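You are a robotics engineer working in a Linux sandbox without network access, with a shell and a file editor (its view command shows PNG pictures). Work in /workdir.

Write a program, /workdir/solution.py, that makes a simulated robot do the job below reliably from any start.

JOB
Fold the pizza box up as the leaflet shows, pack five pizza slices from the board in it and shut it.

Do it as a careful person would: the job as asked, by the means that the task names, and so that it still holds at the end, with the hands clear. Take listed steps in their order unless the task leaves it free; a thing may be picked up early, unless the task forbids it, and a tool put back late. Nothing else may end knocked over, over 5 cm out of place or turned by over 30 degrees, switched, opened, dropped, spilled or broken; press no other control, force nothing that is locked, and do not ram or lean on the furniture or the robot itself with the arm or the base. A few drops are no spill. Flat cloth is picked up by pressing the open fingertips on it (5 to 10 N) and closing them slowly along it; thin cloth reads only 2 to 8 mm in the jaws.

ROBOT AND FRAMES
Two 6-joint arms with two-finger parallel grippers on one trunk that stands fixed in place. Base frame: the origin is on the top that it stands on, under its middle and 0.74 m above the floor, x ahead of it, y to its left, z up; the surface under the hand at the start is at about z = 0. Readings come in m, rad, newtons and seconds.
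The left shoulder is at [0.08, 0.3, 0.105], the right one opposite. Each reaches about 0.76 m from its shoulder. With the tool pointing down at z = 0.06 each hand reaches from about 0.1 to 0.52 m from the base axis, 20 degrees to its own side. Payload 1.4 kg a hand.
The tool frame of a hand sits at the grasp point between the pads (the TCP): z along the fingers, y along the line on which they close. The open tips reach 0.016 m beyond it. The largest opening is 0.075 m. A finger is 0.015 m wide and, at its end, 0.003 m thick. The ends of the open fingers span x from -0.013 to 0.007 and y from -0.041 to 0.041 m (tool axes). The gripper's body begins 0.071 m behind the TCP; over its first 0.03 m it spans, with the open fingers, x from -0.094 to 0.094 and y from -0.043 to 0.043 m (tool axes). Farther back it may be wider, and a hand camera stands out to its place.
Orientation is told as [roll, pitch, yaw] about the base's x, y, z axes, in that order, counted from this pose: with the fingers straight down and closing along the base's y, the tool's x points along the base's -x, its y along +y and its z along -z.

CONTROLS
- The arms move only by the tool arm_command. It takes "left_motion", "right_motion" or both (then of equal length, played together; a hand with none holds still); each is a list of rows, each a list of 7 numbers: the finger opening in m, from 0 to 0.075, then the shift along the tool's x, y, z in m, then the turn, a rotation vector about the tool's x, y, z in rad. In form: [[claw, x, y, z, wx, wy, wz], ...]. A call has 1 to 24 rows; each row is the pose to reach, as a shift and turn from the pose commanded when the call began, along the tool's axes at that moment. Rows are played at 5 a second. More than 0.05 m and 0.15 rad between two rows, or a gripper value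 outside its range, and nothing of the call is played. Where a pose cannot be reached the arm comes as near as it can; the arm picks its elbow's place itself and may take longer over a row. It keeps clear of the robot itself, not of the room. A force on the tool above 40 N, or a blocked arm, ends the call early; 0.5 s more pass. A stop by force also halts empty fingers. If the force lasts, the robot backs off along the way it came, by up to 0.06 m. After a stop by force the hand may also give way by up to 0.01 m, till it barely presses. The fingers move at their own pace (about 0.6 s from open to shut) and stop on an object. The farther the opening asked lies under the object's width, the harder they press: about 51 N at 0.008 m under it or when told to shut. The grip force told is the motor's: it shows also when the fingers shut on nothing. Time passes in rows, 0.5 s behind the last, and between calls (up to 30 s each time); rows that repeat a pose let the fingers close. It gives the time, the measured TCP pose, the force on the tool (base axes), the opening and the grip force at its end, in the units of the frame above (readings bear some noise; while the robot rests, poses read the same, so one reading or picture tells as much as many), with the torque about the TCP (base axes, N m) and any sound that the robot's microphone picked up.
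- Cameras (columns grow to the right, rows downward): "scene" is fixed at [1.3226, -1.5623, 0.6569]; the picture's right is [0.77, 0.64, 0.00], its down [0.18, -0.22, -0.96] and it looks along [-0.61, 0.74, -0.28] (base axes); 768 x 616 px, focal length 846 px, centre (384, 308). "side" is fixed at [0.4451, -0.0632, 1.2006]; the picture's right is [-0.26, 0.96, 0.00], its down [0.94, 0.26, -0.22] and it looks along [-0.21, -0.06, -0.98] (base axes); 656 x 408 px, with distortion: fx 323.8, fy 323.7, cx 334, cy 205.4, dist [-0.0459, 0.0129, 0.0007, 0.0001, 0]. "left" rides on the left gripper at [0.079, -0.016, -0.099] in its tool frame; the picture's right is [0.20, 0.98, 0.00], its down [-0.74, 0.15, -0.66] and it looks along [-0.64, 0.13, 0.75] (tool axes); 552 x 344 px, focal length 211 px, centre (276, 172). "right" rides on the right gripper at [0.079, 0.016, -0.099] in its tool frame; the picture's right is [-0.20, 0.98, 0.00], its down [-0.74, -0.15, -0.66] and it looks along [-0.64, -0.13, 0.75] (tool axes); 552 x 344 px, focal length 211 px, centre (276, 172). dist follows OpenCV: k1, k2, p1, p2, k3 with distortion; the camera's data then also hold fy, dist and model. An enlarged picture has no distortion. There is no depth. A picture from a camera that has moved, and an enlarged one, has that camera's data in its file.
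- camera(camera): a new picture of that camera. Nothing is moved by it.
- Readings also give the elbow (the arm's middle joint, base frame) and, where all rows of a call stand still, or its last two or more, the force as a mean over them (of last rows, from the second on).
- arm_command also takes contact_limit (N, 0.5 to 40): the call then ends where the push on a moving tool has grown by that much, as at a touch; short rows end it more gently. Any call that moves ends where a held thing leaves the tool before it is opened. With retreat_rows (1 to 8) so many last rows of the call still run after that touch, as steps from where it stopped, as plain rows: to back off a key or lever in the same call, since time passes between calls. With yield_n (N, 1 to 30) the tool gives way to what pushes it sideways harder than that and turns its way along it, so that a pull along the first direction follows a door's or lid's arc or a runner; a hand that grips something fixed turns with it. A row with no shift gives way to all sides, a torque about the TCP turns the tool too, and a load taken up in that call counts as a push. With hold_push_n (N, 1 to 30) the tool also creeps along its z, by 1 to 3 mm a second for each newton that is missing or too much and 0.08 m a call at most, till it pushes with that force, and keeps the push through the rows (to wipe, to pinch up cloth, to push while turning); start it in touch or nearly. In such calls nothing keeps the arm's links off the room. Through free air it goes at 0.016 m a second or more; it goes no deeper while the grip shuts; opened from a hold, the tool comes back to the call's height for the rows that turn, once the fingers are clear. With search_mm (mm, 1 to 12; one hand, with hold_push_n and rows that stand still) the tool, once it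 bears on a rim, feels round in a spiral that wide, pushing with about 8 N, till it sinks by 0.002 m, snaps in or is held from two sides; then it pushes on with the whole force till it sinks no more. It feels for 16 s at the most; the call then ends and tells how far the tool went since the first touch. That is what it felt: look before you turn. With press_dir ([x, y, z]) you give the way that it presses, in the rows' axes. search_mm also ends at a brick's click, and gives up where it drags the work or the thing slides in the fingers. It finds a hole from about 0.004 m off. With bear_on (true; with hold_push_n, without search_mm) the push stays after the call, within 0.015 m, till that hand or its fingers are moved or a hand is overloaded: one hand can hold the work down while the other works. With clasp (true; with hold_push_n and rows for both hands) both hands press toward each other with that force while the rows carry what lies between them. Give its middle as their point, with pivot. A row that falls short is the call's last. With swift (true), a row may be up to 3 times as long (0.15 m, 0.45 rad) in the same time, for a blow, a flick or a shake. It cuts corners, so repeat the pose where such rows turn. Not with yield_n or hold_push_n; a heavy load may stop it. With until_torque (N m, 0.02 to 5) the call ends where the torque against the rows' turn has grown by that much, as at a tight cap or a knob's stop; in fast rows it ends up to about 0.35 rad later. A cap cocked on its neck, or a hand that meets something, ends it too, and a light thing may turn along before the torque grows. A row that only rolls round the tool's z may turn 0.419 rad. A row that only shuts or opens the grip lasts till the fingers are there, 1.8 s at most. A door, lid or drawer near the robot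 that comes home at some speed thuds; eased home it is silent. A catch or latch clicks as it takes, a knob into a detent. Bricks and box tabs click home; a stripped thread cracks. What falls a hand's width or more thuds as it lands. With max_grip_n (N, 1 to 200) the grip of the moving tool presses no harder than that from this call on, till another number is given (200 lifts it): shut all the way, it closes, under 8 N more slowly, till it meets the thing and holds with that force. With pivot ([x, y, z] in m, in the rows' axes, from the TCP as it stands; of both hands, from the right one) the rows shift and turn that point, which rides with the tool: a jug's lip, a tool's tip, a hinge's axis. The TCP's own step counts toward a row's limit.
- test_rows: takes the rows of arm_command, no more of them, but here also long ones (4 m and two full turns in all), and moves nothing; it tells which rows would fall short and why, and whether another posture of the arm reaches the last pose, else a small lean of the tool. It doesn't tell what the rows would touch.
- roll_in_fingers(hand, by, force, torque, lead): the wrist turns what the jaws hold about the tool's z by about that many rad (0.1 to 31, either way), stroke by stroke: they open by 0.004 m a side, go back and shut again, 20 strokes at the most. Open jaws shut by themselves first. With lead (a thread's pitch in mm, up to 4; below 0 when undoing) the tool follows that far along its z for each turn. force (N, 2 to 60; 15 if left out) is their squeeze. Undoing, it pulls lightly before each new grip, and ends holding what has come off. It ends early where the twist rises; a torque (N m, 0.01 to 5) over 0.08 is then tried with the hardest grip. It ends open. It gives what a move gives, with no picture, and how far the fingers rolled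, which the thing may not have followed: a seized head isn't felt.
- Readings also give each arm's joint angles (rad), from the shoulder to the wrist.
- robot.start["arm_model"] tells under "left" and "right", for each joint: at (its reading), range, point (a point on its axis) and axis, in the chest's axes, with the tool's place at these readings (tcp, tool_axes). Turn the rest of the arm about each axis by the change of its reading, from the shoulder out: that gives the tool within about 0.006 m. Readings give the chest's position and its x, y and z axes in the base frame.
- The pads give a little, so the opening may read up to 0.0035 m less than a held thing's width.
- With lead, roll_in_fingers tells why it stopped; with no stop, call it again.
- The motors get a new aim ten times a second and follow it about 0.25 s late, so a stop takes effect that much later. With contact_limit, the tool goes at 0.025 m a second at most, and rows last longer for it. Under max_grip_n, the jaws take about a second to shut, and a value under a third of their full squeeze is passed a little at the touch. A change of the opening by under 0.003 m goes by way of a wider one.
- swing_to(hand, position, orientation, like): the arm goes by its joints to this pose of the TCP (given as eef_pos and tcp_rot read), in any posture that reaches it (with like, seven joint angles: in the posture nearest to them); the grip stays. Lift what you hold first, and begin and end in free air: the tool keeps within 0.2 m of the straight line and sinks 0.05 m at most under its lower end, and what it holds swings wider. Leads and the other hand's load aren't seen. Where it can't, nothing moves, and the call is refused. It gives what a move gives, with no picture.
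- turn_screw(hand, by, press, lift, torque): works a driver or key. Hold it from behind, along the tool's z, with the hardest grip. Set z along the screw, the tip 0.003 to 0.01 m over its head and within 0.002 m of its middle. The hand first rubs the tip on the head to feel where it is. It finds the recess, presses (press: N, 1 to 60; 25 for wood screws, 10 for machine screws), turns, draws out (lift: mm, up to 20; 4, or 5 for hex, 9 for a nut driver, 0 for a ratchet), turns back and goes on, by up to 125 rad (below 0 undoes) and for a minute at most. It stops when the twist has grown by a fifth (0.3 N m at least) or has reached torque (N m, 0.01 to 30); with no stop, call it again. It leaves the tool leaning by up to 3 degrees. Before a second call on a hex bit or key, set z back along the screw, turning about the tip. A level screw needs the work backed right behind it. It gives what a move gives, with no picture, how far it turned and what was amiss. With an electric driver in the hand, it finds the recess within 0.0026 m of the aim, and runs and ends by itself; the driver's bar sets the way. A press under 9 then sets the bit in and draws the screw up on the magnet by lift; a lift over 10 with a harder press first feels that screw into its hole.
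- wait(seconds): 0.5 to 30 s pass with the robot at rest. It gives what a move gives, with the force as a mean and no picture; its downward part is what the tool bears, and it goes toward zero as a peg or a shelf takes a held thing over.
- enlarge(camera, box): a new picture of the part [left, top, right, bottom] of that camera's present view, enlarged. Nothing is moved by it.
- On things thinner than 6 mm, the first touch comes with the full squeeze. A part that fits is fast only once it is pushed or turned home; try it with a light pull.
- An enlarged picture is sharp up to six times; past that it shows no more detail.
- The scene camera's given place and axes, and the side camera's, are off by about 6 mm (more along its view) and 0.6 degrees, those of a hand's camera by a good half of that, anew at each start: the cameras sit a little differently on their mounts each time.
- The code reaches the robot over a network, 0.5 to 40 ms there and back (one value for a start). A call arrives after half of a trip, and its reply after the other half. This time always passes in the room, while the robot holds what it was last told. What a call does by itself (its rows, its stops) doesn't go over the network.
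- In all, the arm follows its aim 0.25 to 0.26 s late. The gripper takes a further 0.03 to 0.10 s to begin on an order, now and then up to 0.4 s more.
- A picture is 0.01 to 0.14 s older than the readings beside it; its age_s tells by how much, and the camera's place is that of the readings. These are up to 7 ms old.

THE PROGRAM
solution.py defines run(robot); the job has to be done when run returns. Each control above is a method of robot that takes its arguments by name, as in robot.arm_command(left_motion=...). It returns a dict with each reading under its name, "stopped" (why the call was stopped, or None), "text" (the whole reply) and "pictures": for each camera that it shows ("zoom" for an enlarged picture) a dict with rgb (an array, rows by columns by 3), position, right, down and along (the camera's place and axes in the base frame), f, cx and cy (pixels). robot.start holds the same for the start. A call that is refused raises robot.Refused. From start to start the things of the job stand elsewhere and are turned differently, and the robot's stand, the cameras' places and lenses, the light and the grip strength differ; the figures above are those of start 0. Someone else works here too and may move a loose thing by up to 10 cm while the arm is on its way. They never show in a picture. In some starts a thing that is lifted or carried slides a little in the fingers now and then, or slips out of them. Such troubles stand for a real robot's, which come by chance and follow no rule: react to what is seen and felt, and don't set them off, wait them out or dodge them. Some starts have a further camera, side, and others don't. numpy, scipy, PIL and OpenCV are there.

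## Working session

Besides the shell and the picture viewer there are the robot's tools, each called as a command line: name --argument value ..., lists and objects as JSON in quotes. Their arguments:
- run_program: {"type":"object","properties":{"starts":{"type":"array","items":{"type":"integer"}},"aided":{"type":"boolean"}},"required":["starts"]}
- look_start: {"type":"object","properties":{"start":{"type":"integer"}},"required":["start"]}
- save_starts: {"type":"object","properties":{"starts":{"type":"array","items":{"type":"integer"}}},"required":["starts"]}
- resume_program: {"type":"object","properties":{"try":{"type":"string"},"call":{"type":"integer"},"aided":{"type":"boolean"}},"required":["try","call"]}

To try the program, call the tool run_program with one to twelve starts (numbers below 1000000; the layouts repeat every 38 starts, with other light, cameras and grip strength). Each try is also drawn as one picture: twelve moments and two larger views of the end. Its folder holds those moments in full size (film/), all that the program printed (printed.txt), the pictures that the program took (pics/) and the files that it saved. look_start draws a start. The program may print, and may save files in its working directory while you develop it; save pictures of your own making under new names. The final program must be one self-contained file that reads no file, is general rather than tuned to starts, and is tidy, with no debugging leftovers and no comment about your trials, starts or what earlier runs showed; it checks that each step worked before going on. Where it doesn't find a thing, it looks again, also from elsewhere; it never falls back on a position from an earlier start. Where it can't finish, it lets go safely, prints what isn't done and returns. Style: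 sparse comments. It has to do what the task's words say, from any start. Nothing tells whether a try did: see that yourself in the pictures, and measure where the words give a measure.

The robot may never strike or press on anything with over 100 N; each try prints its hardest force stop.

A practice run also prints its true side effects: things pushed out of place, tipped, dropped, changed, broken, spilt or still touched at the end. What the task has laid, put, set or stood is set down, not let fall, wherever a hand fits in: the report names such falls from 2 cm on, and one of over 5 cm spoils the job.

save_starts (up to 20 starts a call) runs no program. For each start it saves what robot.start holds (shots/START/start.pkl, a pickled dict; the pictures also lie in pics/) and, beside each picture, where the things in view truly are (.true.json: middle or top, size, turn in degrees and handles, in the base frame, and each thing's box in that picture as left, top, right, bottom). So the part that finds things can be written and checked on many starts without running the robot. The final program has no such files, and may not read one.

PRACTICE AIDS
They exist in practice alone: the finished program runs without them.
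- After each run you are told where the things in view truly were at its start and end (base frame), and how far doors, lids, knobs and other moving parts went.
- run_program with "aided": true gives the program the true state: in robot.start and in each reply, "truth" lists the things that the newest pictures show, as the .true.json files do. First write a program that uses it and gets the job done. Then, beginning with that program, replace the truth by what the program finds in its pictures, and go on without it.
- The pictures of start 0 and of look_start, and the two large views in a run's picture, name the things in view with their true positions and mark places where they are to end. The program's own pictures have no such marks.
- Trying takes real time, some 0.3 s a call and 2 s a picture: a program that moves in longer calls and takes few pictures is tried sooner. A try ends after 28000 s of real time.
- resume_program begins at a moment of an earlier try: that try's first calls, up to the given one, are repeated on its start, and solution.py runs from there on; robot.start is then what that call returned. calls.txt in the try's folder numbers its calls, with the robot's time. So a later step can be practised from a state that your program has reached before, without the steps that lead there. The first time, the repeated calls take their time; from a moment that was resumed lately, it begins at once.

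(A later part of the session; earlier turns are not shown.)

run_program --starts '[0,2,3,5,8,9,10,12,14,17,19,44]' --aided true

```text
start 0: the program ran to its end; ended at 1157 s after 613 calls; force stops 3, the hardest at 46 N; side effects: none; picture: runs/047_start0/film.png
truly, at the start (base frame, m): pizza box middle [0.256, -0.2, 0.002], turned 87.0 degrees; pizza slice middle [0.381, 0.085, 0.022], turned -90.0 degrees; pizza box inside top [0.254, -0.2, 0.003], turned 87.0 degrees; pizza slice middle [0.243, 0.202, 0.022], turned -91.0 degrees; pizza slice middle [0.387, 0.168, 0.022], turned -97.0 degrees; pizza slice middle [0.237, 0.125, 0.022], turned -95.0 degrees; pizza slice middle [0.237, 0.048, 0.022], turned -92.0 degrees; pizza box left front ear middle [0.354, -0.355, 0.002], turned to -0.0 degrees (shut 90.0, open 0.0); pizza box inner wall middle [0.415, -0.207, 0.002], turned to -0.0 degrees (shut 90.0, open 0.0); pizza box wall top middle [0.387, -0.206, 0.002], turned to -0.0 degrees (shut 90.0, open 0.0); pizza box front wall middle [0.359, -0.205, 0.002], turned to -0.0 degrees (shut 90.0, open 0.0); pizza box left side middle [0.249, -0.351, 0.002], turned to 0.0 degrees (shut 90.0, open 0.0); board middle [0.312, 0.122, 0.006], turned -93.0 degrees; pizza box right front ear middle [0.367, -0.054, 0.002], turned to -0.0 degrees (shut 90.0, open 0.0); pizza box left back ear middle [0.146, -0.346, 0.002], turned to 0.0 degrees (shut 90.0, open 0.0); pizza box back wall middle [0.152, -0.195, 0.002], turned to -0.0 degrees (shut 90.0, open 0.0)
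truly, at the end (base frame, m): pizza box middle [0.304, -0.141, 0.002], turned -175.0 degrees; pizza slice middle [0.389, -0.136, 0.013], turned -175.0 degrees; pizza box inside top [0.304, -0.142, 0.003], turned -175.0 degrees; pizza slice middle [0.347, -0.14, 0.013], turned 5.0 degrees; pizza slice middle [0.305, -0.138, 0.013], turned 5.0 degrees; pizza slice middle [0.263, -0.147, 0.013], turned 5.0 degrees; pizza slice middle [0.217, -0.149, 0.013], turned -174.0 degrees; pizza box wall top middle [0.297, -0.065, 0.051], turned to 79.4 degrees (shut 90.0, open 0.0); pizza box lid middle [0.305, -0.148, 0.049], turned to 93.5 degrees (shut 90.0, open 0.0); pizza box left front ear middle [0.394, -0.056, 0.026], turned to 89.6 degrees (shut 90.0, open 0.0); pizza box left lid wing middle [0.425, -0.134, 0.03], turned to 94.2 degrees (shut 90.0, open 0.0); pizza box left side middle [0.43, -0.129, 0.026], turned to 90.8 degrees (shut 90.0, open 0.0); pizza box lid flap middle [0.298, -0.073, 0.028], turned to 86.2 degrees (shut 90.0, open 0.0); pizza box inner wall middle [0.298, -0.069, 0.028], turned to 99.6 degrees (shut 90.0, open 0.0); pizza box front wall middle [0.297, -0.062, 0.026], turned to 89.5 degrees (shut 90.0, open 0.0); pizza box right front ear middle [0.201, -0.074, 0.026], turned to 89.6 degrees (shut 90.0, open 0.0)
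truly, parts that move: pizza box left front ear turns from 90 (shut) to 0 (open) degrees: -0 at the start, -10 to 159.5 on the way, 89.6 at the end; pizza box inner wall turns from 90 (shut) to 0 (open) degrees: -0 at the start, -0 to 110.7 on the way, 99.6 at the end; pizza box wall top turns from 90 (shut) to 0 (open) degrees: -0 at the start, -0.2 to 96.2 on the way, 79.4 at the end; pizza box front wall turns from 90 (shut) to 0 (open) degrees: -0 at the start, -2.5 to 90.6 on the way, 89.5 at the end; pizza box left side turns from 90 (shut) to 0 (open) degrees: 0 at the start, 0 to 140.7 on the way, 90.8 at the end; pizza box right front ear turns from 90 (shut) to 0 (open) degrees: -0 at the start, -11.9 to 155 on the way, 89.6 at the end; pizza box left back ear turns from 90 (shut) to 0 (open) degrees: 0 at the start, -10.3 to 168.5 on the way, 88.2 at the end; pizza box back wall turns from 90 (shut) to 0 (open) degrees: -0 at the start, -1.2 to 42.1 on the way, 40.7 at the end
The box is folded, packed and shut.

start 2: the program ran to its end; ended at 1039 s after 507 calls; force stops 0; side effects: none; picture: runs/047_start2/film.png
truly, at the start (base frame, m): pizza box middle [0.431, -0.309, 0.002], turned 103.0 degrees; pizza slice middle [0.482, 0.127, 0.022], turned 144.0 degrees; pizza box inside top [0.43, -0.309, 0.003], turned 103.0 degrees; pizza slice middle [0.423, 0.175, 0.022], turned 140.0 degrees; pizza slice middle [0.372, 0.028, 0.022], turned 138.0 degrees; pizza slice middle [0.359, 0.219, 0.022], turned 143.0 degrees; pizza slice middle [0.307, 0.08, 0.022], turned 145.0 degrees; pizza box back wall middle [0.33, -0.331, 0.002], turned to -0.0 degrees (shut 90.0, open 0.0); pizza box right side middle [0.398, -0.161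, 0.002], turned to 0.0 degrees (shut 90.0, open 0.0); pizza box front wall middle [0.533, -0.286, 0.002], turned to -0.0 degrees (shut 90.0, open 0.0); pizza box right back ear middle [0.298, -0.184, 0.002], turned to 0.0 degrees (shut 90.0, open 0.0); pizza box wall top middle [0.56, -0.28, 0.002], turned to -0.0 degrees (shut 90.0, open 0.0); board middle [0.377, 0.116, 0.006], turned 142.0 degrees; pizza box lid middle [0.234, -0.353, 0.002], turned to 0.0 degrees (shut 90.0, open 0.0); pizza box left side middle [0.464, -0.456, 0.002], turned to 0.0 degrees (shut 90.0, open 0.0); pizza box left back ear middle [0.364, -0.479, 0.002], turned to 0.0 degrees (shut 90.0, open 0.0)
truly, at the end (base frame, m): pizza box middle [0.323, -0.204, 0.002], turned -180.0 degrees; pizza slice middle [0.414, -0.209, 0.013], turned -179.0 degrees; pizza box inside top [0.323, -0.205, 0.003], turned -180.0 degrees; pizza slice middle [0.372, -0.209, 0.013], turned -180.0 degrees; pizza slice middle [0.329, -0.209, 0.013], turned -1.0 degrees; pizza slice middle [0.285, -0.204, 0.013], turned 0.0 degrees; pizza slice middle [0.237, -0.206, 0.013], turned 1.0 degrees; pizza box wall top middle [0.322, -0.128, 0.051], turned to 79.0 degrees (shut 90.0, open 0.0); pizza box inner wall middle [0.322, -0.131, 0.028], turned to 100.0 degrees (shut 90.0, open 0.0); pizza box front wall middle [0.322, -0.124, 0.026], turned to 89.5 degrees (shut 90.0, open 0.0); pizza box right front ear middle [0.225, -0.128, 0.026], turned to 89.6 degrees (shut 90.0, open 0.0); pizza box lid flap middle [0.322, -0.136, 0.026], turned to 85.7 degrees (shut 90.0, open 0.0); pizza box lid middle [0.323, -0.211, 0.048], turned to 94.1 degrees (shut 90.0, open 0.0); pizza box back wall middle [0.323, -0.284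, 0.026], turned to 87.5 degrees (shut 90.0, open 0.0); pizza box right back ear middle [0.224, -0.28, 0.026], turned to 89.4 degrees (shut 90.0, open 0.0); pizza box right lid wing middle [0.202, -0.209, 0.03], turned to 94.3 degrees (shut 90.0, open 0.0)
truly, parts that move: pizza box back wall turns from 90 (shut) to 0 (open) degrees: -0 at the start, -1.1 to 87.5 on the way, 87.5 at the end; pizza box right side turns from 90 (shut) to 0 (open) degrees: 0 at the start, 0 to 141.3 on the way, 89.3 at the end; pizza box front wall turns from 90 (shut) to 0 (open) degrees: -0 at the start, -1.6 to 90.8 on the way, 89.5 at the end; pizza box right back ear turns from 90 (shut) to 0 (open) degrees: 0 at the start, -11.5 to 159.3 on the way, 89.4 at the end; pizza box wall top turns from 90 (shut) to 0 (open) degrees: -0 at the start, -0 to 92 on the way, 79 at the end; pizza box lid turns from 90 (shut) to 0 (open) degrees: 0 at the start, -0.9 to 94.2 on the way, 94.1 at the end; pizza box left side turns from 90 (shut) to 0 (open) degrees: 0 at the start, 0 to 144 on the way, 89.7 at the end; pizza box left back ear turns from 90 (shut) to 0 (open) degrees: 0 at the start, -17.9 to 171.1 on the way, 89 at the end
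The box is folded, packed and shut.

start 3: the program ran to its end; ended at 1405 s after 742 calls; force stops 2, the hardest at 43 N; side effects: pizza box lid is still touched; picture: runs/047_start3/film.png
truly, at the start (base frame, m): pizza box middle [0.221, 0.09, 0.002], turned 133.0 degrees; pizza slice middle [0.424, 0.3, 0.022], turned 54.0 degrees; pizza box inside top [0.22, 0.089, 0.003], turned 133.0 degrees; pizza slice middle [0.613, 0.331, 0.022], turned 59.0 degrees; pizza slice middle [0.576, 0.264, 0.022], turned 56.0 degrees; pizza slice middle [0.534, 0.199, 0.022], turned 60.0 degrees; pizza slice middle [0.47, 0.369, 0.022], turned 61.0 degrees; board middle [0.512, 0.303, 0.006], turned 58.0 degrees; pizza box inner wall middle [0.338, 0.198, 0.002], turned to -0.0 degrees (shut 90.0, open 0.0); pizza box wall top middle [0.318, 0.18, 0.002], turned to -0.0 degrees (shut 90.0, open 0.0); pizza box front wall middle [0.297, 0.161, 0.002], turned to -0.0 degrees (shut 90.0, open 0.0); pizza box right front ear middle [0.195, 0.273, 0.002], turned to -0.0 degrees (shut 90.0, open 0.0); pizza box left front ear middle [0.401, 0.051, 0.002], turned to -0.0 degrees (shut 90.0, open 0.0); pizza box left back ear middle [0.248, -0.09, 0.002], turned to 0.0 degrees (shut 90.0, open 0.0); pizza box left lid wing middle [0.166, -0.152, 0.002], turned to 0.0 degrees (shut 90.0, open 0.0); pizza box left side middle [0.324, -0.02, 0.002], turned to 0.0 degrees (shut 90.0, open 0.0)
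truly, at the end (base frame, m): pizza box middle [0.372, 0.064, 0.002], turned 169.0 degrees; pizza slice middle [0.464, 0.065, 0.013], turned -10.0 degrees; pizza box inside top [0.372, 0.063, 0.003], turned 169.0 degrees; pizza slice middle [0.414, 0.055, 0.013], turned -10.0 degrees; pizza slice middle [0.369, 0.062, 0.013], turned -10.0 degrees; pizza slice middle [0.328, 0.071, 0.013], turned -10.0 degrees; pizza slice middle [0.283, 0.1, 0.013], turned -10.0 degrees; pizza box lid flap middle [0.377, 0.087, 0.11], turned to 89.8 degrees (shut 90.0, open 0.0); pizza box lid middle [0.363, 0.016, 0.083], turned to 92.6 degrees (shut 90.0, open 0.0); pizza box wall top middle [0.387, 0.139, 0.051], turned to 83.5 degrees (shut 90.0, open 0.0); pizza box right front ear middle [0.291, 0.157, 0.026], turned to 89.6 degrees (shut 90.0, open 0.0); pizza box inner wall middle [0.386, 0.135, 0.027], turned to 95.6 degrees (shut 90.0, open 0.0); pizza box front wall middle [0.387, 0.142, 0.026], turned to 89.4 degrees (shut 90.0, open 0.0); pizza box left lid wing middle [0.473, 0.006, 0.074], turned to 130.7 degrees (shut 90.0, open 0.0); pizza box left front ear middle [0.482, 0.121, 0.026], turned to 89.6 degrees (shut 90.0, open 0.0); pizza box right lid wing middle [0.257, 0.048, 0.074], turned to 131.0 degrees (shut 90.0, open 0.0)
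truly, parts that move: pizza box inner wall turns from 90 (shut) to 0 (open) degrees: -0 at the start, -0 to 109.9 on the way, 95.6 at the end; pizza box wall top turns from 90 (shut) to 0 (open) degrees: -0 at the start, -0 to 97.4 on the way, 83.5 at the end; pizza box front wall turns from 90 (shut) to 0 (open) degrees: -0 at the start, -0.1 to 90.6 on the way, 89.4 at the end; pizza box right front ear turns from 90 (shut) to 0 (open) degrees: -0 at the start, -13.2 to 155.1 on the way, 89.6 at the end; pizza box left front ear turns from 90 (shut) to 0 (open) degrees: -0 at the start, -11.6 to 154.6 on the way, 89.6 at the end; pizza box left back ear turns from 90 (shut) to 0 (open) degrees: 0 at the start, -11.8 to 168.1 on the way, 92.6 at the end; pizza box left lid wing turns from 90 (shut) to 0 (open) degrees: 0 at the start, 0 to 168.6 on the way, 130.7 at the end; pizza box left side turns from 90 (shut) to 0 (open) degrees: 0 at the start, 0 to 141.4 on the way, 90.6 at the end
Not done: OUT OF TIME; 5 of 5 slices are packed.

start 5: the program ran to its end; ended at 1374 s after 656 calls; force stops 1, the hardest at 48 N; side effects: pizza box lid is still touched; pizza box left dust is still touched; picture: runs/047_start5/film.png
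truly, at the start (base frame, m): pizza box middle [0.252, 0.087, 0.002], turned 77.0 degrees; pizza slice middle [0.39, 0.374, 0.022], turned -142.0 degrees; pizza box inside top [0.25, 0.088, 0.003], turned 77.0 degrees; pizza slice middle [0.51, 0.287, 0.022], turned -140.0 degrees; pizza slice middle [0.578, 0.335, 0.022], turned -147.0 degrees; pizza slice middle [0.449, 0.423, 0.022], turned -145.0 degrees; pizza slice middle [0.512, 0.468, 0.022], turned -141.0 degrees; pizza box left front ear middle [0.32, -0.083, 0.002], turned to -0.0 degrees (shut 90.0, open 0.0); pizza box right lid wing middle [0.083, 0.27, 0.002], turned to 0.0 degrees (shut 90.0, open 0.0); pizza box right back ear middle [0.185, 0.257, 0.002], turned to 0.0 degrees (shut 90.0, open 0.0); pizza box left side middle [0.218, -0.06, 0.002], turned to 0.0 degrees (shut 90.0, open 0.0); pizza box right side middle [0.286, 0.235, 0.002], turned to 0.0 degrees (shut 90.0, open 0.0); pizza box inner wall middle [0.407, 0.052, 0.002], turned to -0.0 degrees (shut 90.0, open 0.0); pizza box wall top middle [0.38, 0.058, 0.002], turned to -0.0 degrees (shut 90.0, open 0.0); pizza box front wall middle [0.353, 0.064, 0.002], turned to -0.0 degrees (shut 90.0, open 0.0); board middle [0.494, 0.363, 0.006], turned -143.0 degrees
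truly, at the end (base frame, m): pizza box middle [0.24, -0.057, 0.002], turned -60.0 degrees; pizza slice middle [0.257, -0.091, 0.013], turned 121.0 degrees; pizza box inside top [0.241, -0.056, 0.003], turned -60.0 degrees; pizza slice middle [0.198, 0.019, 0.013], turned -59.0 degrees; pizza slice middle [0.217, -0.018, 0.013], turned -59.0 degrees; pizza slice middle [0.24, -0.053, 0.013], turned -59.0 degrees; pizza slice middle [0.28, -0.132, 0.013], turned 120.0 degrees; pizza box left lid wing middle [0.245, 0.082, 0.109], turned to 103.2 degrees (shut 90.0, open 0.0); pizza box lid flap middle [0.287, -0.029, 0.177], turned to 91.0 degrees (shut 90.0, open 0.0); pizza box lid middle [0.32, -0.01, 0.11], turned to 55.2 degrees (shut 90.0, open 0.0); pizza box left back ear middle [0.255, 0.066, 0.025], turned to 91.5 degrees (shut 90.0, open 0.0); pizza box left side middle [0.176, 0.052, 0.026], turned to 91.3 degrees (shut 90.0, open 0.0); pizza box wall top middle [0.174, -0.095, 0.051], turned to 78.9 degrees (shut 90.0, open 0.0); pizza box back wall middle [0.322, -0.009, 0.02], turned to 49.2 degrees (shut 90.0, open 0.0); pizza box inner wall middle [0.178, -0.094, 0.028], turned to 100.1 degrees (shut 90.0, open 0.0); pizza box front wall middle [0.171, -0.097, 0.026], turned to 89.5 degrees (shut 90.0, open 0.0)
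truly, parts that move: pizza box left front ear turns from 90 (shut) to 0 (open) degrees: -0 at the start, -11.5 to 155.4 on the way, 89.6 at the end; pizza box right lid wing turns from 90 (shut) to 0 (open) degrees: 0 at the start, 0 to 164.4 on the way, 92.7 at the end; pizza box right back ear turns from 90 (shut) to 0 (open) degrees: 0 at the start, -5.7 to 167.3 on the way, 112.5 at the end; pizza box left side turns from 90 (shut) to 0 (open) degrees: 0 at the start, 0 to 141.4 on the way, 91.3 at the end; pizza box right side turns from 90 (shut) to 0 (open) degrees: 0 at the start, 0 to 137.2 on the way, 89.5 at the end; pizza box inner wall turns from 90 (shut) to 0 (open) degrees: -0 at the start, -0 to 110.6 on the way, 100.1 at the end; pizza box wall top turns from 90 (shut) to 0 (open) degrees: -0 at the start, -0.4 to 90.3 on the way, 78.9 at the end; pizza box front wall turns from 90 (shut) to 0 (open) degrees: -0 at the start, -0.6 to 90.7 on the way, 89.5 at the end
Not done: the box was lost from sight; 5 of 5 slices are packed.

start 8: the program ran to its end; ended at 481 s after 232 calls; force stops 1, the hardest at 40 N; side effects: none; picture: runs/047_start8/film.png
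truly, at the start (base frame, m): pizza box middle [0.255, -0.305, 0.002], turned 98.0 degrees; pizza slice middle [0.36, 0.069, 0.022], turned 105.0 degrees; pizza box inside top [0.253, -0.306, 0.003], turned 98.0 degrees; pizza slice middle [0.211, 0.058, 0.022], turned 110.0 degrees; pizza slice middle [0.381, -0.005, 0.022], turned 109.0 degrees; pizza slice middle [0.334, 0.141, 0.022], turned 108.0 degrees; pizza slice middle [0.234, -0.022, 0.022], turned 103.0 degrees; pizza box wall top middle [0.385, -0.286, 0.002], turned to -0.0 degrees (shut 90.0, open 0.0); pizza box inner wall middle [0.412, -0.282, 0.002], turned to -0.0 degrees (shut 90.0, open 0.0); pizza box front wall middle [0.358, -0.29, 0.002], turned to -0.0 degrees (shut 90.0, open 0.0); pizza box left front ear middle [0.381, -0.439, 0.002], turned to -0.0 degrees (shut 90.0, open 0.0); pizza box right front ear middle [0.337, -0.141, 0.002], turned to -0.0 degrees (shut 90.0, open 0.0); pizza box left side middle [0.277, -0.455, 0.002], turned to 0.0 degrees (shut 90.0, open 0.0); pizza box right side middle [0.233, -0.156, 0.002], turned to 0.0 degrees (shut 90.0, open 0.0); pizza box back wall middle [0.152, -0.321, 0.002], turned to -0.0 degrees (shut 90.0, open 0.0); board middle [0.289, 0.047, 0.006], turned 107.0 degrees
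truly, at the end (base frame, m): pizza box middle [0.35, -0.322, 0.002], turned -167.0 degrees; pizza slice middle [0.36, 0.069, 0.022], turned 105.0 degrees; pizza box inside top [0.35, -0.324, 0.003], turned -167.0 degrees; pizza slice middle [0.211, 0.058, 0.022], turned 110.0 degrees; pizza slice middle [0.381, -0.005, 0.022], turned 109.0 degrees; pizza slice middle [0.334, 0.141, 0.022], turned 108.0 degrees; pizza slice middle [0.234, -0.022, 0.022], turned 103.0 degrees; pizza box right side middle [0.222, -0.351, 0.026], turned to 78.3 degrees (shut 90.0, open 0.0); pizza box inner wall middle [0.321, -0.192, 0.058], turned to 1.9 degrees (shut 90.0, open 0.0); pizza box right back ear middle [0.265, -0.421, 0.031], turned to 85.7 degrees (shut 90.0, open 0.0); pizza box right front ear middle [0.232, -0.268, 0.031], turned to 83.5 degrees (shut 90.0, open 0.0); pizza box wall top middle [0.324, -0.205, 0.034], turned to 22.5 degrees (shut 90.0, open 0.0); pizza box front wall middle [0.328, -0.226, 0.016], turned to 36.9 degrees (shut 90.0, open 0.0); pizza box back wall middle [0.373, -0.424, 0.002], turned to 0.0 degrees (shut 90.0, open 0.0); pizza box left front ear middle [0.432, -0.223, 0.03], turned to 84.4 degrees (shut 90.0, open 0.0); pizza box left back ear middle [0.468, -0.375, 0.03], turned to 87.0 degrees (shut 90.0, open 0.0)
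truly, parts that move: pizza box wall top turns from 90 (shut) to 0 (open) degrees: -0 at the start, -0 to 47.2 on the way, 22.5 at the end; pizza box inner wall turns from 90 (shut) to 0 (open) degrees: -0 at the start, -0.5 to 11.6 on the way, 1.9 at the end; pizza box front wall turns from 90 (shut) to 0 (open) degrees: -0 at the start, -0.1 to 75.3 on the way, 36.9 at the end; pizza box left front ear turns from 90 (shut) to 0 (open) degrees: -0 at the start, -9.8 to 154.8 on the way, 84.4 at the end; pizza box right front ear turns from 90 (shut) to 0 (open) degrees: -0 at the start, -10.5 to 152.6 on the way, 83.5 at the end; pizza box left side turns from 90 (shut) to 0 (open) degrees: 0 at the start, 0 to 140.6 on the way, 81.8 at the end; pizza box right side turns from 90 (shut) to 0 (open) degrees: 0 at the start, 0 to 140.9 on the way, 78.3 at the end; pizza box back wall turns from 90 (shut) to 0 (open) degrees: -0 at the start, -0.6 to 0.5 on the way, 0 at the end
Not done: the step "lock front" did not succeed; 0 of 5 slices are packed.

start 9: the program ran to its end; ended at 837 s after 412 calls; force stops 2, the hardest at 43 N; side effects: none; picture: runs/047_start9/film.png
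truly, at the start (base frame, m): pizza box middle [0.352, -0.358, 0.002], turned -170.0 degrees; pizza slice middle [0.404, 0.048, 0.022], turned 125.0 degrees; pizza box inside top [0.352, -0.36, 0.003], turned -170.0 degrees; pizza slice middle [0.318, 0.176, 0.022], turned 124.0 degrees; pizza slice middle [0.223, 0.062, 0.022], turned 126.0 degrees; pizza slice middle [0.267, -0.009, 0.022], turned 119.0 degrees; pizza slice middle [0.364, 0.113, 0.022], turned 121.0 degrees; pizza box front wall middle [0.334, -0.256, 0.002], turned to -0.0 degrees (shut 90.0, open 0.0); pizza box wall top middle [0.329, -0.229, 0.002], turned to -0.0 degrees (shut 90.0, open 0.0); pizza box left front ear middle [0.482, -0.229, 0.002], turned to -0.0 degrees (shut 90.0, open 0.0); pizza box left side middle [0.5, -0.332, 0.002], turned to 0.0 degrees (shut 90.0, open 0.0); pizza box inner wall middle [0.324, -0.202, 0.002], turned to -0.0 degrees (shut 90.0, open 0.0); pizza box back wall middle [0.369, -0.46, 0.002], turned to -0.0 degrees (shut 90.0, open 0.0); pizza box left back ear middle [0.518, -0.434, 0.002], turned to 0.0 degrees (shut 90.0, open 0.0); pizza box right front ear middle [0.185, -0.281, 0.002], turned to -0.0 degrees (shut 90.0, open 0.0); pizza box right side middle [0.203, -0.384, 0.002], turned to 0.0 degrees (shut 90.0, open 0.0)
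truly, at the end (base frame, m): pizza box middle [0.51, -0.175, 0.002], turned -62.0 degrees; pizza slice middle [0.403, 0.05, 0.022], turned 124.0 degrees; pizza box inside top [0.511, -0.175, 0.003], turned -62.0 degrees; pizza slice middle [0.32, 0.179, 0.022], turned 123.0 degrees; pizza slice middle [0.223, 0.066, 0.022], turned 125.0 degrees; pizza slice middle [0.265, -0.005, 0.022], turned 118.0 degrees; pizza slice middle [0.364, 0.116, 0.022], turned 120.0 degrees; pizza box left front ear middle [0.39, -0.12, 0.033], turned to 83.6 degrees (shut 90.0, open 0.0); pizza box inner wall middle [0.393, -0.238, 0.047], turned to 50.4 degrees (shut 90.0, open 0.0); pizza box wall top middle [0.397, -0.236, 0.021], turned to 14.5 degrees (shut 90.0, open 0.0); pizza box front wall middle [0.42, -0.224, 0.01], turned to 20.4 degrees (shut 90.0, open 0.0); pizza box right front ear middle [0.491, -0.308, 0.035], turned to 83.5 degrees (shut 90.0, open 0.0); pizza box left side middle [0.447, -0.058, 0.025], turned to 73.7 degrees (shut 90.0, open 0.0); pizza box left back ear middle [0.528, -0.044, 0.033], turned to 85.7 degrees (shut 90.0, open 0.0); pizza box right side middle [0.574, -0.294, 0.025], turned to 69.9 degrees (shut 90.0, open 0.0); board middle [0.301, 0.076, 0.006], turned 122.0 degrees
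truly, parts that move: pizza box front wall turns from 90 (shut) to 0 (open) degrees: -0 at the start, -0.3 to 91.6 on the way, 20.4 at the end; pizza box wall top turns from 90 (shut) to 0 (open) degrees: -0 at the start, -4.9 to 63.9 on the way, 14.5 at the end; pizza box left front ear turns from 90 (shut) to 0 (open) degrees: -0 at the start, -9.1 to 154.6 on the way, 83.6 at the end; pizza box left side turns from 90 (shut) to 0 (open) degrees: 0 at the start, 0 to 140.3 on the way, 73.7 at the end; pizza box inner wall turns from 90 (shut) to 0 (open) degrees: -0 at the start, -0.7 to 119.7 on the way, 50.4 at the end; pizza box back wall turns from 90 (shut) to 0 (open) degrees: -0 at the start, -0.9 to 0.3 on the way, 0.1 at the end; pizza box left back ear turns from 90 (shut) to 0 (open) degrees: 0 at the start, -9.3 to 159.9 on the way, 85.7 at the end; pizza box right front ear turns from 90 (shut) to 0 (open) degrees: -0 at the start, -10.6 to 154.6 on the way, 83.5 at the end
Not done: the step "raise front" did not succeed; 0 of 5 slices are packed.

start 10: the program ran to its end; ended at 1390 s after 633 calls; force stops 1, the hardest at 40 N; side effects: pizza slice broken; pizza box flap is still touched; picture: runs/047_start10/film.png
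truly, at the start (base frame, m): pizza box middle [0.18, 0.054, 0.002], turned 136.0 degrees; pizza slice middle [0.528, 0.372, 0.022], turned 155.0 degrees; pizza box inside top [0.178, 0.053, 0.003], turned 136.0 degrees; pizza slice middle [0.599, 0.341, 0.022], turned 152.0 degrees; pizza slice middle [0.578, 0.186, 0.022], turned 150.0 degrees; pizza slice middle [0.667, 0.305, 0.022], turned 156.0 degrees; pizza slice middle [0.505, 0.225, 0.022], turned 157.0 degrees; board middle [0.566, 0.274, 0.006], turned 154.0 degrees; pizza box inner wall middle [0.289, 0.169, 0.002], turned to -0.0 degrees (shut 90.0, open 0.0); pizza box wall top middle [0.271, 0.149, 0.002], turned to -0.0 degrees (shut 90.0, open 0.0); pizza box front wall middle [0.251, 0.129, 0.002], turned to -0.0 degrees (shut 90.0, open 0.0); pizza box left back ear middle [0.218, -0.125, 0.002], turned to 0.0 degrees (shut 90.0, open 0.0); pizza box left side middle [0.289, -0.05, 0.002], turned to 0.0 degrees (shut 90.0, open 0.0); pizza box right front ear middle [0.143, 0.234, 0.002], turned to -0.0 degrees (shut 90.0, open 0.0); pizza box left lid wing middle [0.14, -0.192, 0.002], turned to 0.0 degrees (shut 90.0, open 0.0); pizza box left front ear middle [0.361, 0.026, 0.002], turned to -0.0 degrees (shut 90.0, open 0.0)
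truly, at the end (base frame, m): pizza box middle [0.16, -0.14, 0.002], turned -57.0 degrees; pizza slice middle [0.12, -0.063, 0.013], turned 126.0 degrees; pizza box inside top [0.161, -0.139, 0.003], turned -57.0 degrees; pizza slice middle [0.141, -0.1, 0.013], turned -54.0 degrees; pizza slice middle [0.171, -0.132, 0.013], turned -53.0 degrees; pizza slice middle [0.194, -0.167, 0.013], turned -54.0 degrees; pizza slice middle [0.222, -0.204, 0.013], turned -56.0 degrees; pizza box lid flap middle [0.362, -0.01, 0.127], turned to 38.9 degrees (shut 90.0, open 0.0); pizza box left lid wing middle [0.239, 0.055, 0.073], turned to 91.7 degrees (shut 90.0, open 0.0); pizza box lid middle [0.313, -0.042, 0.057], turned to 35.5 degrees (shut 90.0, open 0.0); pizza box right back ear middle [0.279, -0.182, 0.027], turned to 86.3 degrees (shut 90.0, open 0.0); pizza box right side middle [0.228, -0.247, 0.026], turned to 88.9 degrees (shut 90.0, open 0.0); pizza box right lid wing middle [0.37, -0.149, 0.073], turned to 93.1 degrees (shut 90.0, open 0.0); pizza box wall top middle [0.096, -0.181, 0.051], turned to 81.8 degrees (shut 90.0, open 0.0); pizza box right front ear middle [0.149, -0.263, 0.027], turned to 89.6 degrees (shut 90.0, open 0.0); pizza box left back ear middle [0.171, -0.015, 0.026], turned to 86.7 degrees (shut 90.0, open 0.0)
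truly, parts that move: pizza box inner wall turns from 90 (shut) to 0 (open) degrees: -0 at the start, -0 to 110.5 on the way, 97.8 at the end; pizza box wall top turns from 90 (shut) to 0 (open) degrees: -0 at the start, -0.3 to 96.3 on the way, 81.8 at the end; pizza box front wall turns from 90 (shut) to 0 (open) degrees: -0 at the start, -0.4 to 90.6 on the way, 89.5 at the end; pizza box left back ear turns from 90 (shut) to 0 (open) degrees: 0 at the start, -8.9 to 159.7 on the way, 86.7 at the end; pizza box left side turns from 90 (shut) to 0 (open) degrees: 0 at the start, 0 to 139.8 on the way, 89.2 at the end; pizza box right front ear turns from 90 (shut) to 0 (open) degrees: -0 at the start, -8.9 to 151.3 on the way, 89.6 at the end; pizza box left lid wing turns from 90 (shut) to 0 (open) degrees: 0 at the start, 0 to 155.5 on the way, 91.7 at the end; pizza box left front ear turns from 90 (shut) to 0 (open) degrees: -0 at the start, -8.8 to 154.6 on the way, 89.6 at the end
Not done: the box was lost from sight; 5 of 5 slices are packed.

start 12: the program ran to its end; ended at 1425 s after 664 calls; force stops 2, the hardest at 47 N; side effects: pizza box lid is still touched; picture: runs/047_start12/film.png
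truly, at the start (base frame, m): pizza box middle [0.427, -0.24, 0.002], turned 89.0 degrees; pizza slice middle [0.306, 0.034, 0.022], turned 25.0 degrees; pizza box inside top [0.425, -0.239, 0.003], turned 89.0 degrees; pizza slice middle [0.273, 0.179, 0.022], turned 19.0 degrees; pizza slice middle [0.35, 0.21, 0.022], turned 26.0 degrees; pizza slice middle [0.377, 0.063, 0.022], turned 21.0 degrees; pizza slice middle [0.446, 0.097, 0.022], turned 24.0 degrees; pizza box back wall middle [0.323, -0.238, 0.002], turned to -0.0 degrees (shut 90.0, open 0.0); pizza box left side middle [0.425, -0.391, 0.002], turned to 0.0 degrees (shut 90.0, open 0.0); pizza box left back ear middle [0.321, -0.389, 0.002], turned to 0.0 degrees (shut 90.0, open 0.0); pizza box front wall middle [0.531, -0.241, 0.002], turned to -0.0 degrees (shut 90.0, open 0.0); pizza box left front ear middle [0.529, -0.392, 0.002], turned to 0.0 degrees (shut 90.0, open 0.0); pizza box wall top middle [0.559, -0.242, 0.002], turned to -0.0 degrees (shut 90.0, open 0.0); board middle [0.347, 0.132, 0.006], turned 23.0 degrees; pizza box lid middle [0.225, -0.236, 0.002], turned to 0.0 degrees (shut 90.0, open 0.0); pizza box inner wall middle [0.586, -0.242, 0.002], turned to -0.0 degrees (shut 90.0, open 0.0)
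truly, at the end (base frame, m): pizza box middle [0.365, -0.215, 0.002], turned -173.0 degrees; pizza slice middle [0.456, -0.2, 0.013], turned 7.0 degrees; pizza box inside top [0.365, -0.216, 0.003], turned -173.0 degrees; pizza slice middle [0.414, -0.211, 0.013], turned 7.0 degrees; pizza slice middle [0.372, -0.217, 0.013], turned -174.0 degrees; pizza slice middle [0.329, -0.219, 0.013], turned 6.0 degrees; pizza slice middle [0.281, -0.224, 0.013], turned 8.0 degrees; pizza box right lid wing middle [0.251, -0.282, 0.103], turned to 94.1 degrees (shut 90.0, open 0.0); pizza box lid flap middle [0.367, -0.233, 0.165], turned to 88.5 degrees (shut 90.0, open 0.0); pizza box lid middle [0.373, -0.285, 0.109], turned to 59.6 degrees (shut 90.0, open 0.0); pizza box right back ear middle [0.276, -0.303, 0.026], turned to 88.1 degrees (shut 90.0, open 0.0); pizza box right side middle [0.239, -0.23, 0.026], turned to 89.9 degrees (shut 90.0, open 0.0); pizza box back wall middle [0.376, -0.306, 0.022], turned to 57.9 degrees (shut 90.0, open 0.0); pizza box wall top middle [0.355, -0.139, 0.051], turned to 79.6 degrees (shut 90.0, open 0.0); pizza box right front ear middle [0.259, -0.151, 0.026], turned to 89.6 degrees (shut 90.0, open 0.0); pizza box left lid wing middle [0.494, -0.252, 0.103], turned to 84.1 degrees (shut 90.0, open 0.0)
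truly, parts that move: pizza box back wall turns from 90 (shut) to 0 (open) degrees: -0 at the start, -0.8 to 68 on the way, 57.9 at the end; pizza box left side turns from 90 (shut) to 0 (open) degrees: 0 at the start, 0 to 140.7 on the way, 88.8 at the end; pizza box left back ear turns from 90 (shut) to 0 (open) degrees: 0 at the start, -10.1 to 159.7 on the way, 115.6 at the end; pizza box front wall turns from 90 (shut) to 0 (open) degrees: -0 at the start, -0.2 to 90.5 on the way, 89.5 at the end; pizza box left front ear turns from 90 (shut) to 0 (open) degrees: 0 at the start, -10.1 to 154.6 on the way, 89.6 at the end; pizza box wall top turns from 90 (shut) to 0 (open) degrees: -0 at the start, -0 to 97.1 on the way, 79.6 at the end; pizza box lid turns from 90 (shut) to 0 (open) degrees: 0 at the start, -0.7 to 93.1 on the way, 59.6 at the end; pizza box inner wall turns from 90 (shut) to 0 (open) degrees: -0 at the start, -0.2 to 110.7 on the way, 99.5 at the end
Not done: OUT OF TIME; 5 of 5 slices are packed.

start 14: the program ran to its end; ended at 1407 s after 744 calls; force stops 5, the hardest at 40 N; side effects: pizza box lid is still touched; pizza box flap is still touched; pizza box right side is still touched; picture: runs/047_start14/film.png
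truly, at the start (base frame, m): pizza box middle [0.262, 0.204, 0.002], turned 96.0 degrees; pizza slice middle [0.276, 0.615, 0.022], turned 96.0 degrees; pizza box inside top [0.261, 0.204, 0.003], turned 96.0 degrees; pizza slice middle [0.287, 0.538, 0.022], turned 93.0 degrees; pizza slice middle [0.291, 0.461, 0.022], turned 97.0 degrees; pizza slice middle [0.139, 0.559, 0.022], turned 98.0 degrees; pizza slice middle [0.144, 0.476, 0.022], turned 91.0 degrees; pizza box inner wall middle [0.42, 0.222, 0.002], turned to -0.0 degrees (shut 90.0, open 0.0); pizza box wall top middle [0.393, 0.219, 0.002], turned to -0.0 degrees (shut 90.0, open 0.0); pizza box front wall middle [0.365, 0.216, 0.002], turned to -0.0 degrees (shut 90.0, open 0.0); pizza box right front ear middle [0.35, 0.366, 0.002], turned to -0.0 degrees (shut 90.0, open 0.0); pizza box right side middle [0.245, 0.354, 0.002], turned to 0.0 degrees (shut 90.0, open 0.0); pizza box left front ear middle [0.383, 0.066, 0.002], turned to -0.0 degrees (shut 90.0, open 0.0); pizza box right back ear middle [0.143, 0.343, 0.002], turned to 0.0 degrees (shut 90.0, open 0.0); pizza box back wall middle [0.159, 0.192, 0.002], turned to -0.0 degrees (shut 90.0, open 0.0); pizza box left side middle [0.279, 0.054, 0.002], turned to 0.0 degrees (shut 90.0, open 0.0)
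truly, at the end (base frame, m): pizza box middle [0.123, -0.061, 0.002], turned -131.0 degrees; pizza slice middle [0.174, 0.006, 0.013], turned 50.0 degrees; pizza box inside top [0.124, -0.063, 0.003], turned -131.0 degrees; pizza slice middle [0.154, -0.033, 0.013], turned 50.0 degrees; pizza slice middle [0.125, -0.063, 0.013], turned 50.0 degrees; pizza slice middle [0.098, -0.096, 0.013], turned 49.0 degrees; pizza slice middle [0.067, -0.125, 0.013], turned 49.0 degrees; pizza box lid flap middle [0.251, -0.174, 0.192], turned to -1.7 degrees (shut 90.0, open 0.0); pizza box left side middle [0.206, 0.034, 0.026], turned to 89.0 degrees (shut 90.0, open 0.0); pizza box lid middle [0.229, -0.154, 0.103], turned to 32.7 degrees (shut 90.0, open 0.0); pizza box left front ear middle [0.129, 0.062, 0.027], turned to 89.6 degrees (shut 90.0, open 0.0); pizza box left back ear middle [0.246, -0.037, 0.026], turned to 87.3 degrees (shut 90.0, open 0.0); pizza box left lid wing middle [0.296, -0.051, 0.112], turned to 90.4 degrees (shut 90.0, open 0.0); pizza box right lid wing middle [0.136, -0.234, 0.112], turned to 92.0 degrees (shut 90.0, open 0.0); pizza box wall top middle [0.065, -0.012, 0.051], turned to 82.3 degrees (shut 90.0, open 0.0); pizza box inner wall middle [0.068, -0.014, 0.027], turned to 96.8 degrees (shut 90.0, open 0.0)
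truly, parts that move: pizza box inner wall turns from 90 (shut) to 0 (open) degrees: -0 at the start, -0.5 to 111.6 on the way, 96.8 at the end; pizza box wall top turns from 90 (shut) to 0 (open) degrees: -0 at the start, -0.2 to 97.3 on the way, 82.3 at the end; pizza box front wall turns from 90 (shut) to 0 (open) degrees: -0 at the start, -0.3 to 90.6 on the way, 89.5 at the end; pizza box right front ear turns from 90 (shut) to 0 (open) degrees: -0 at the start, -8.7 to 154.5 on the way, 89.6 at the end; pizza box right side turns from 90 (shut) to 0 (open) degrees: 0 at the start, -0.2 to 139.8 on the way, 89.4 at the end; pizza box left front ear turns from 90 (shut) to 0 (open) degrees: -0 at the start, -11.5 to 154.2 on the way, 89.6 at the end; pizza box right back ear turns from 90 (shut) to 0 (open) degrees: 0 at the start, -8.8 to 167.5 on the way, 88.1 at the end; pizza box back wall turns from 90 (shut) to 0 (open) degrees: -0 at the start, -1 to 60.8 on the way, 42.3 at the end
Not done: OUT OF TIME; 5 of 5 slices are packed.

start 17: the program ran to its end; ended at 1182 s after 612 calls; force stops 1, the hardest at 43 N; side effects: pizza box flap is still touched; picture: runs/047_start17/film.png
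truly, at the start (base frame, m): pizza box middle [0.322, -0.333, 0.002], turned 74.0 degrees; pizza slice middle [0.271, 0.13, 0.022], turned -99.0 degrees; pizza box inside top [0.321, -0.332, 0.003], turned 74.0 degrees; pizza slice middle [0.283, 0.206, 0.022], turned -95.0 degrees; pizza slice middle [0.424, 0.161, 0.022], turned -101.0 degrees; pizza slice middle [0.412, 0.079, 0.022], turned -94.0 degrees; pizza slice middle [0.266, 0.053, 0.022], turned -96.0 degrees; pizza box front wall middle [0.422, -0.361, 0.002], turned to -0.0 degrees (shut 90.0, open 0.0); pizza box wall top middle [0.449, -0.368, 0.002], turned to -0.0 degrees (shut 90.0, open 0.0); pizza box right front ear middle [0.464, -0.216, 0.002], turned to -0.0 degrees (shut 90.0, open 0.0); pizza box inner wall middle [0.475, -0.376, 0.002], turned to -0.0 degrees (shut 90.0, open 0.0); pizza box right side middle [0.363, -0.187, 0.002], turned to 0.0 degrees (shut 90.0, open 0.0); board middle [0.346, 0.12, 0.006], turned -97.0 degrees; pizza box back wall middle [0.222, -0.304, 0.002], turned to -0.0 degrees (shut 90.0, open 0.0); pizza box right back ear middle [0.264, -0.159, 0.002], turned to 0.0 degrees (shut 90.0, open 0.0); pizza box left front ear middle [0.382, -0.506, 0.002], turned to -0.0 degrees (shut 90.0, open 0.0)
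truly, at the end (base frame, m): pizza box middle [0.252, -0.164, 0.002], turned -180.0 degrees; pizza slice middle [0.343, -0.16, 0.013], turned 179.0 degrees; pizza box inside top [0.252, -0.166, 0.003], turned -180.0 degrees; pizza slice middle [0.3, -0.166, 0.013], turned 179.0 degrees; pizza slice middle [0.258, -0.169, 0.013], turned -1.0 degrees; pizza slice middle [0.215, -0.172, 0.013], turned -180.0 degrees; pizza slice middle [0.165, -0.16, 0.013], turned -179.0 degrees; pizza box lid flap middle [0.253, -0.413, 0.108], turned to 71.0 degrees (shut 90.0, open 0.0); pizza box lid middle [0.253, -0.354, 0.049], turned to 21.4 degrees (shut 90.0, open 0.0); pizza box right lid wing middle [0.129, -0.347, 0.067], turned to 85.2 degrees (shut 90.0, open 0.0); pizza box left lid wing middle [0.377, -0.347, 0.067], turned to 83.8 degrees (shut 90.0, open 0.0); pizza box wall top middle [0.252, -0.088, 0.051], turned to 79.6 degrees (shut 90.0, open 0.0); pizza box back wall middle [0.253, -0.267, 0.006], turned to 10.4 degrees (shut 90.0, open 0.0); pizza box inner wall middle [0.252, -0.092, 0.028], turned to 99.4 degrees (shut 90.0, open 0.0); pizza box front wall middle [0.252, -0.085, 0.026], turned to 89.5 degrees (shut 90.0, open 0.0); pizza box right back ear middle [0.153, -0.241, 0.027], turned to 86.7 degrees (shut 90.0, open 0.0)
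truly, parts that move: pizza box front wall turns from 90 (shut) to 0 (open) degrees: -0 at the start, -0.9 to 90.6 on the way, 89.5 at the end; pizza box wall top turns from 90 (shut) to 0 (open) degrees: -0 at the start, -0.3 to 96.1 on the way, 79.6 at the end; pizza box right front ear turns from 90 (shut) to 0 (open) degrees: -0 at the start, -18.8 to 155.1 on the way, 89.6 at the end; pizza box inner wall turns from 90 (shut) to 0 (open) degrees: -0 at the start, -0 to 110.1 on the way, 99.4 at the end; pizza box right side turns from 90 (shut) to 0 (open) degrees: 0 at the start, 0 to 144.5 on the way, 88.7 at the end; pizza box back wall turns from 90 (shut) to 0 (open) degrees: -0 at the start, -1.4 to 60.1 on the way, 10.4 at the end; pizza box right back ear turns from 90 (shut) to 0 (open) degrees: 0 at the start, -19.1 to 159.2 on the way, 86.7 at the end; pizza box left front ear turns from 90 (shut) to 0 (open) degrees: -0 at the start, -10 to 150.1 on the way, 89.6 at the end
The box is folded, packed and shut.

start 19: the program ran to its end; ended at 1402 s after 786 calls; force stops 7, the hardest at 48 N; side effects: none; picture: runs/047_start19/film.png
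truly, at the start (base frame, m): pizza box middle [0.391, -0.302, 0.002], turned 89.0 degrees; pizza slice middle [0.453, 0.126, 0.022], turned 150.0 degrees; pizza box inside top [0.389, -0.302, 0.003], turned 89.0 degrees; pizza slice middle [0.389, 0.168, 0.022], turned 146.0 degrees; pizza slice middle [0.354, 0.016, 0.022], turned 144.0 degrees; pizza slice middle [0.284, 0.061, 0.022], turned 151.0 degrees; pizza slice middle [0.321, 0.205, 0.022], turned 149.0 degrees; pizza box front wall middle [0.494, -0.304, 0.002], turned to -0.0 degrees (shut 90.0, open 0.0); pizza box wall top middle [0.522, -0.305, 0.002], turned to -0.0 degrees (shut 90.0, open 0.0); pizza box back wall middle [0.287, -0.3, 0.002], turned to -0.0 degrees (shut 90.0, open 0.0); pizza box inner wall middle [0.55, -0.305, 0.002], turned to -0.0 degrees (shut 90.0, open 0.0); pizza box right side middle [0.394, -0.151, 0.002], turned to 0.0 degrees (shut 90.0, open 0.0); pizza box left side middle [0.387, -0.453, 0.002], turned to 0.0 degrees (shut 90.0, open 0.0); pizza box right front ear middle [0.499, -0.153, 0.002], turned to -0.0 degrees (shut 90.0, open 0.0); pizza box left front ear middle [0.492, -0.455, 0.002], turned to -0.0 degrees (shut 90.0, open 0.0); board middle [0.349, 0.105, 0.006], turned 148.0 degrees
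truly, at the end (base frame, m): pizza box middle [0.31, -0.173, 0.002], turned -175.0 degrees; pizza slice middle [0.397, -0.169, 0.013], turned -176.0 degrees; pizza box inside top [0.31, -0.175, 0.003], turned -175.0 degrees; pizza slice middle [0.355, -0.175, 0.013], turned -176.0 degrees; pizza slice middle [0.313, -0.177, 0.013], turned 5.0 degrees; pizza slice middle [0.271, -0.178, 0.013], turned 5.0 degrees; pizza slice middle [0.228, -0.185, 0.013], turned 4.0 degrees; pizza box right lid wing middle [0.198, -0.273, 0.109], turned to 97.2 degrees (shut 90.0, open 0.0); pizza box lid flap middle [0.316, -0.255, 0.177], turned to 95.5 degrees (shut 90.0, open 0.0); pizza box wall top middle [0.304, -0.098, 0.051], turned to 81.1 degrees (shut 90.0, open 0.0); pizza box inner wall middle [0.304, -0.101, 0.028], turned to 97.9 degrees (shut 90.0, open 0.0); pizza box front wall middle [0.303, -0.094, 0.026], turned to 89.5 degrees (shut 90.0, open 0.0); pizza box right front ear middle [0.207, -0.106, 0.026], turned to 89.6 degrees (shut 90.0, open 0.0); pizza box lid middle [0.318, -0.282, 0.107], turned to 54.8 degrees (shut 90.0, open 0.0); pizza box right side middle [0.184, -0.184, 0.026], turned to 89.7 degrees (shut 90.0, open 0.0); pizza box left front ear middle [0.401, -0.09, 0.026], turned to 89.6 degrees (shut 90.0, open 0.0)
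truly, parts that move: pizza box front wall turns from 90 (shut) to 0 (open) degrees: -0 at the start, -1 to 90.5 on the way, 89.5 at the end; pizza box wall top turns from 90 (shut) to 0 (open) degrees: -0 at the start, -0.1 to 96 on the way, 81.1 at the end; pizza box back wall turns from 90 (shut) to 0 (open) degrees: -0 at the start, -1 to 87.9 on the way, 87.9 at the end; pizza box inner wall turns from 90 (shut) to 0 (open) degrees: -0 at the start, -0.4 to 110.6 on the way, 97.9 at the end; pizza box right side turns from 90 (shut) to 0 (open) degrees: 0 at the start, 0 to 144 on the way, 89.7 at the end; pizza box left side turns from 90 (shut) to 0 (open) degrees: 0 at the start, -0.2 to 139.5 on the way, 89.8 at the end; pizza box right front ear turns from 90 (shut) to 0 (open) degrees: -0 at the start, -18 to 154.5 on the way, 89.6 at the end; pizza box left front ear turns from 90 (shut) to 0 (open) degrees: -0 at the start, -7.4 to 155.2 on the way, 89.6 at the end
Not done: OUT OF TIME; 5 of 5 slices are packed.

start 44: the program ran to its end; ended at 1400 s after 682 calls; force stops 4, the hardest at 47 N; side effects: none; picture: runs/047_start44/film.png
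truly, at the start (base frame, m): pizza box middle [0.224, 0.055, 0.002], turned 51.0 degrees; pizza slice middle [0.565, 0.341, 0.022], turned 60.0 degrees; pizza box inside top [0.223, 0.056, 0.003], turned 51.0 degrees; pizza slice middle [0.529, 0.273, 0.022], turned 57.0 degrees; pizza slice middle [0.376, 0.305, 0.022], turned 55.0 degrees; pizza slice middle [0.42, 0.376, 0.022], turned 62.0 degrees; pizza slice middle [0.488, 0.208, 0.022], turned 61.0 degrees; board middle [0.465, 0.311, 0.006], turned 59.0 degrees; pizza box right side middle [0.319, 0.173, 0.002], turned to 0.0 degrees (shut 90.0, open 0.0); pizza box right back ear middle [0.238, 0.237, 0.002], turned to 0.0 degrees (shut 90.0, open 0.0); pizza box right front ear middle [0.4, 0.107, 0.002], turned to -0.0 degrees (shut 90.0, open 0.0); pizza box right lid wing middle [0.152, 0.293, 0.002], turned to 0.0 degrees (shut 90.0, open 0.0); pizza box left front ear middle [0.211, -0.129, 0.002], turned to -0.0 degrees (shut 90.0, open 0.0); pizza box inner wall middle [0.348, -0.045, 0.002], turned to -0.0 degrees (shut 90.0, open 0.0); pizza box wall top middle [0.327, -0.028, 0.002], turned to -0.0 degrees (shut 90.0, open 0.0); pizza box front wall middle [0.305, -0.01, 0.002], turned to -0.0 degrees (shut 90.0, open 0.0)
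truly, at the end (base frame, m): pizza box middle [0.287, 0.008, 0.002], turned -44.0 degrees; pizza slice middle [0.22, 0.071, 0.013], turned 137.0 degrees; pizza box inside top [0.288, 0.009, 0.003], turned -44.0 degrees; pizza slice middle [0.254, 0.043, 0.013], turned 136.0 degrees; pizza slice middle [0.281, 0.011, 0.013], turned 136.0 degrees; pizza slice middle [0.305, -0.027, 0.013], turned 136.0 degrees; pizza slice middle [0.346, -0.052, 0.013], turned 137.0 degrees; pizza box lid flap middle [0.324, 0.046, 0.175], turned to 92.9 degrees (shut 90.0, open 0.0); pizza box wall top middle [0.234, -0.046, 0.05], turned to 91.5 degrees (shut 90.0, open 0.0); pizza box front wall middle [0.231, -0.049, 0.026], turned to 89.4 degrees (shut 90.0, open 0.0); pizza box inner wall middle [0.236, -0.044, 0.026], turned to 87.7 degrees (shut 90.0, open 0.0); pizza box left front ear middle [0.164, 0.022, 0.026], turned to 89.6 degrees (shut 90.0, open 0.0); pizza box lid middle [0.351, 0.074, 0.11], turned to 55.9 degrees (shut 90.0, open 0.0); pizza box right lid wing middle [0.426, -0.026, 0.108], turned to 86.3 degrees (shut 90.0, open 0.0); pizza box right front ear middle [0.303, -0.114, 0.026], turned to 89.6 degrees (shut 90.0, open 0.0); pizza box left side middle [0.196, 0.097, 0.026], turned to 89.3 degrees (shut 90.0, open 0.0)
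truly, parts that move: pizza box right side turns from 90 (shut) to 0 (open) degrees: 0 at the start, 0 to 140.6 on the way, 89.3 at the end; pizza box right back ear turns from 90 (shut) to 0 (open) degrees: 0 at the start, -10.3 to 160.4 on the way, 112.8 at the end; pizza box right front ear turns from 90 (shut) to 0 (open) degrees: -0 at the start, -10.1 to 155 on the way, 89.6 at the end; pizza box right lid wing turns from 90 (shut) to 0 (open) degrees: 0 at the start, 0 to 159.1 on the way, 86.3 at the end; pizza box left front ear turns from 90 (shut) to 0 (open) degrees: -0 at the start, -8.5 to 154.7 on the way, 89.6 at the end; pizza box inner wall turns from 90 (shut) to 0 (open) degrees: -0 at the start, -0 to 110.4 on the way, 87.7 at the end; pizza box wall top turns from 90 (shut) to 0 (open) degrees: -0 at the start, -0.1 to 97.1 on the way, 91.5 at the end; pizza box front wall turns from 90 (shut) to 0 (open) degrees: -0 at the start, -1.1 to 90.6 on the way, 89.4 at the end
Not done: OUT OF TIME; 5 of 5 slices are packed.
```

```bash
cd /workdir && python3 brief.py 047 0 2 3 5 | cut -c1-220
```

```text
== start0  {limit: 1400, linger: 45}
85 pry side+ r: | 98 pry side- r:  | 113 pry side- r: side-28 | 127 pry side- r: side-106>50 | 140 pry side+ r: side+56>31 | 156 pry side+ r: side+12 | 169 pry side+ r: side+84>43 | 184 press side+ r: side+142>84 | 204 d
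== start2  {no_side: 1, limit: 1400}
86 pry side+ r: side+16 | 99 pry side+ r: side+85>42 | 112 pry side- r: side-22 | 126 pry side- r: side-108>53 | 138 press side+ r: side+141>82 | 156 press side- r: side-144>84 | 175 drag side+90 | 203 crack heel- r: sid
== start3  {limit: 1400}
86 pry side- l:  | 101 pry side- l: side-54>29 | 114 pry side- l: SNAG(43 N)  | 128 press side- l: side-141>82 | 146 drag side-90 | 178 pry side+ l: side-82,side+18 | 192 pry side+ l: side+88>44 | 206 press side+ l: side
== start5  {no_side: 1, limit: 1400}
79 pry side- l:  | 93 pry side+ l:  | 109 pry side- l: side-26 | 123 pry side+ l: side+30 | 138 pry side+ l: side+136>66 | 150 flatt side+ l: side+137>77 | 165 flatt side+ l: side+135>79 | 180 flatt side+ l: side+135>80 
```

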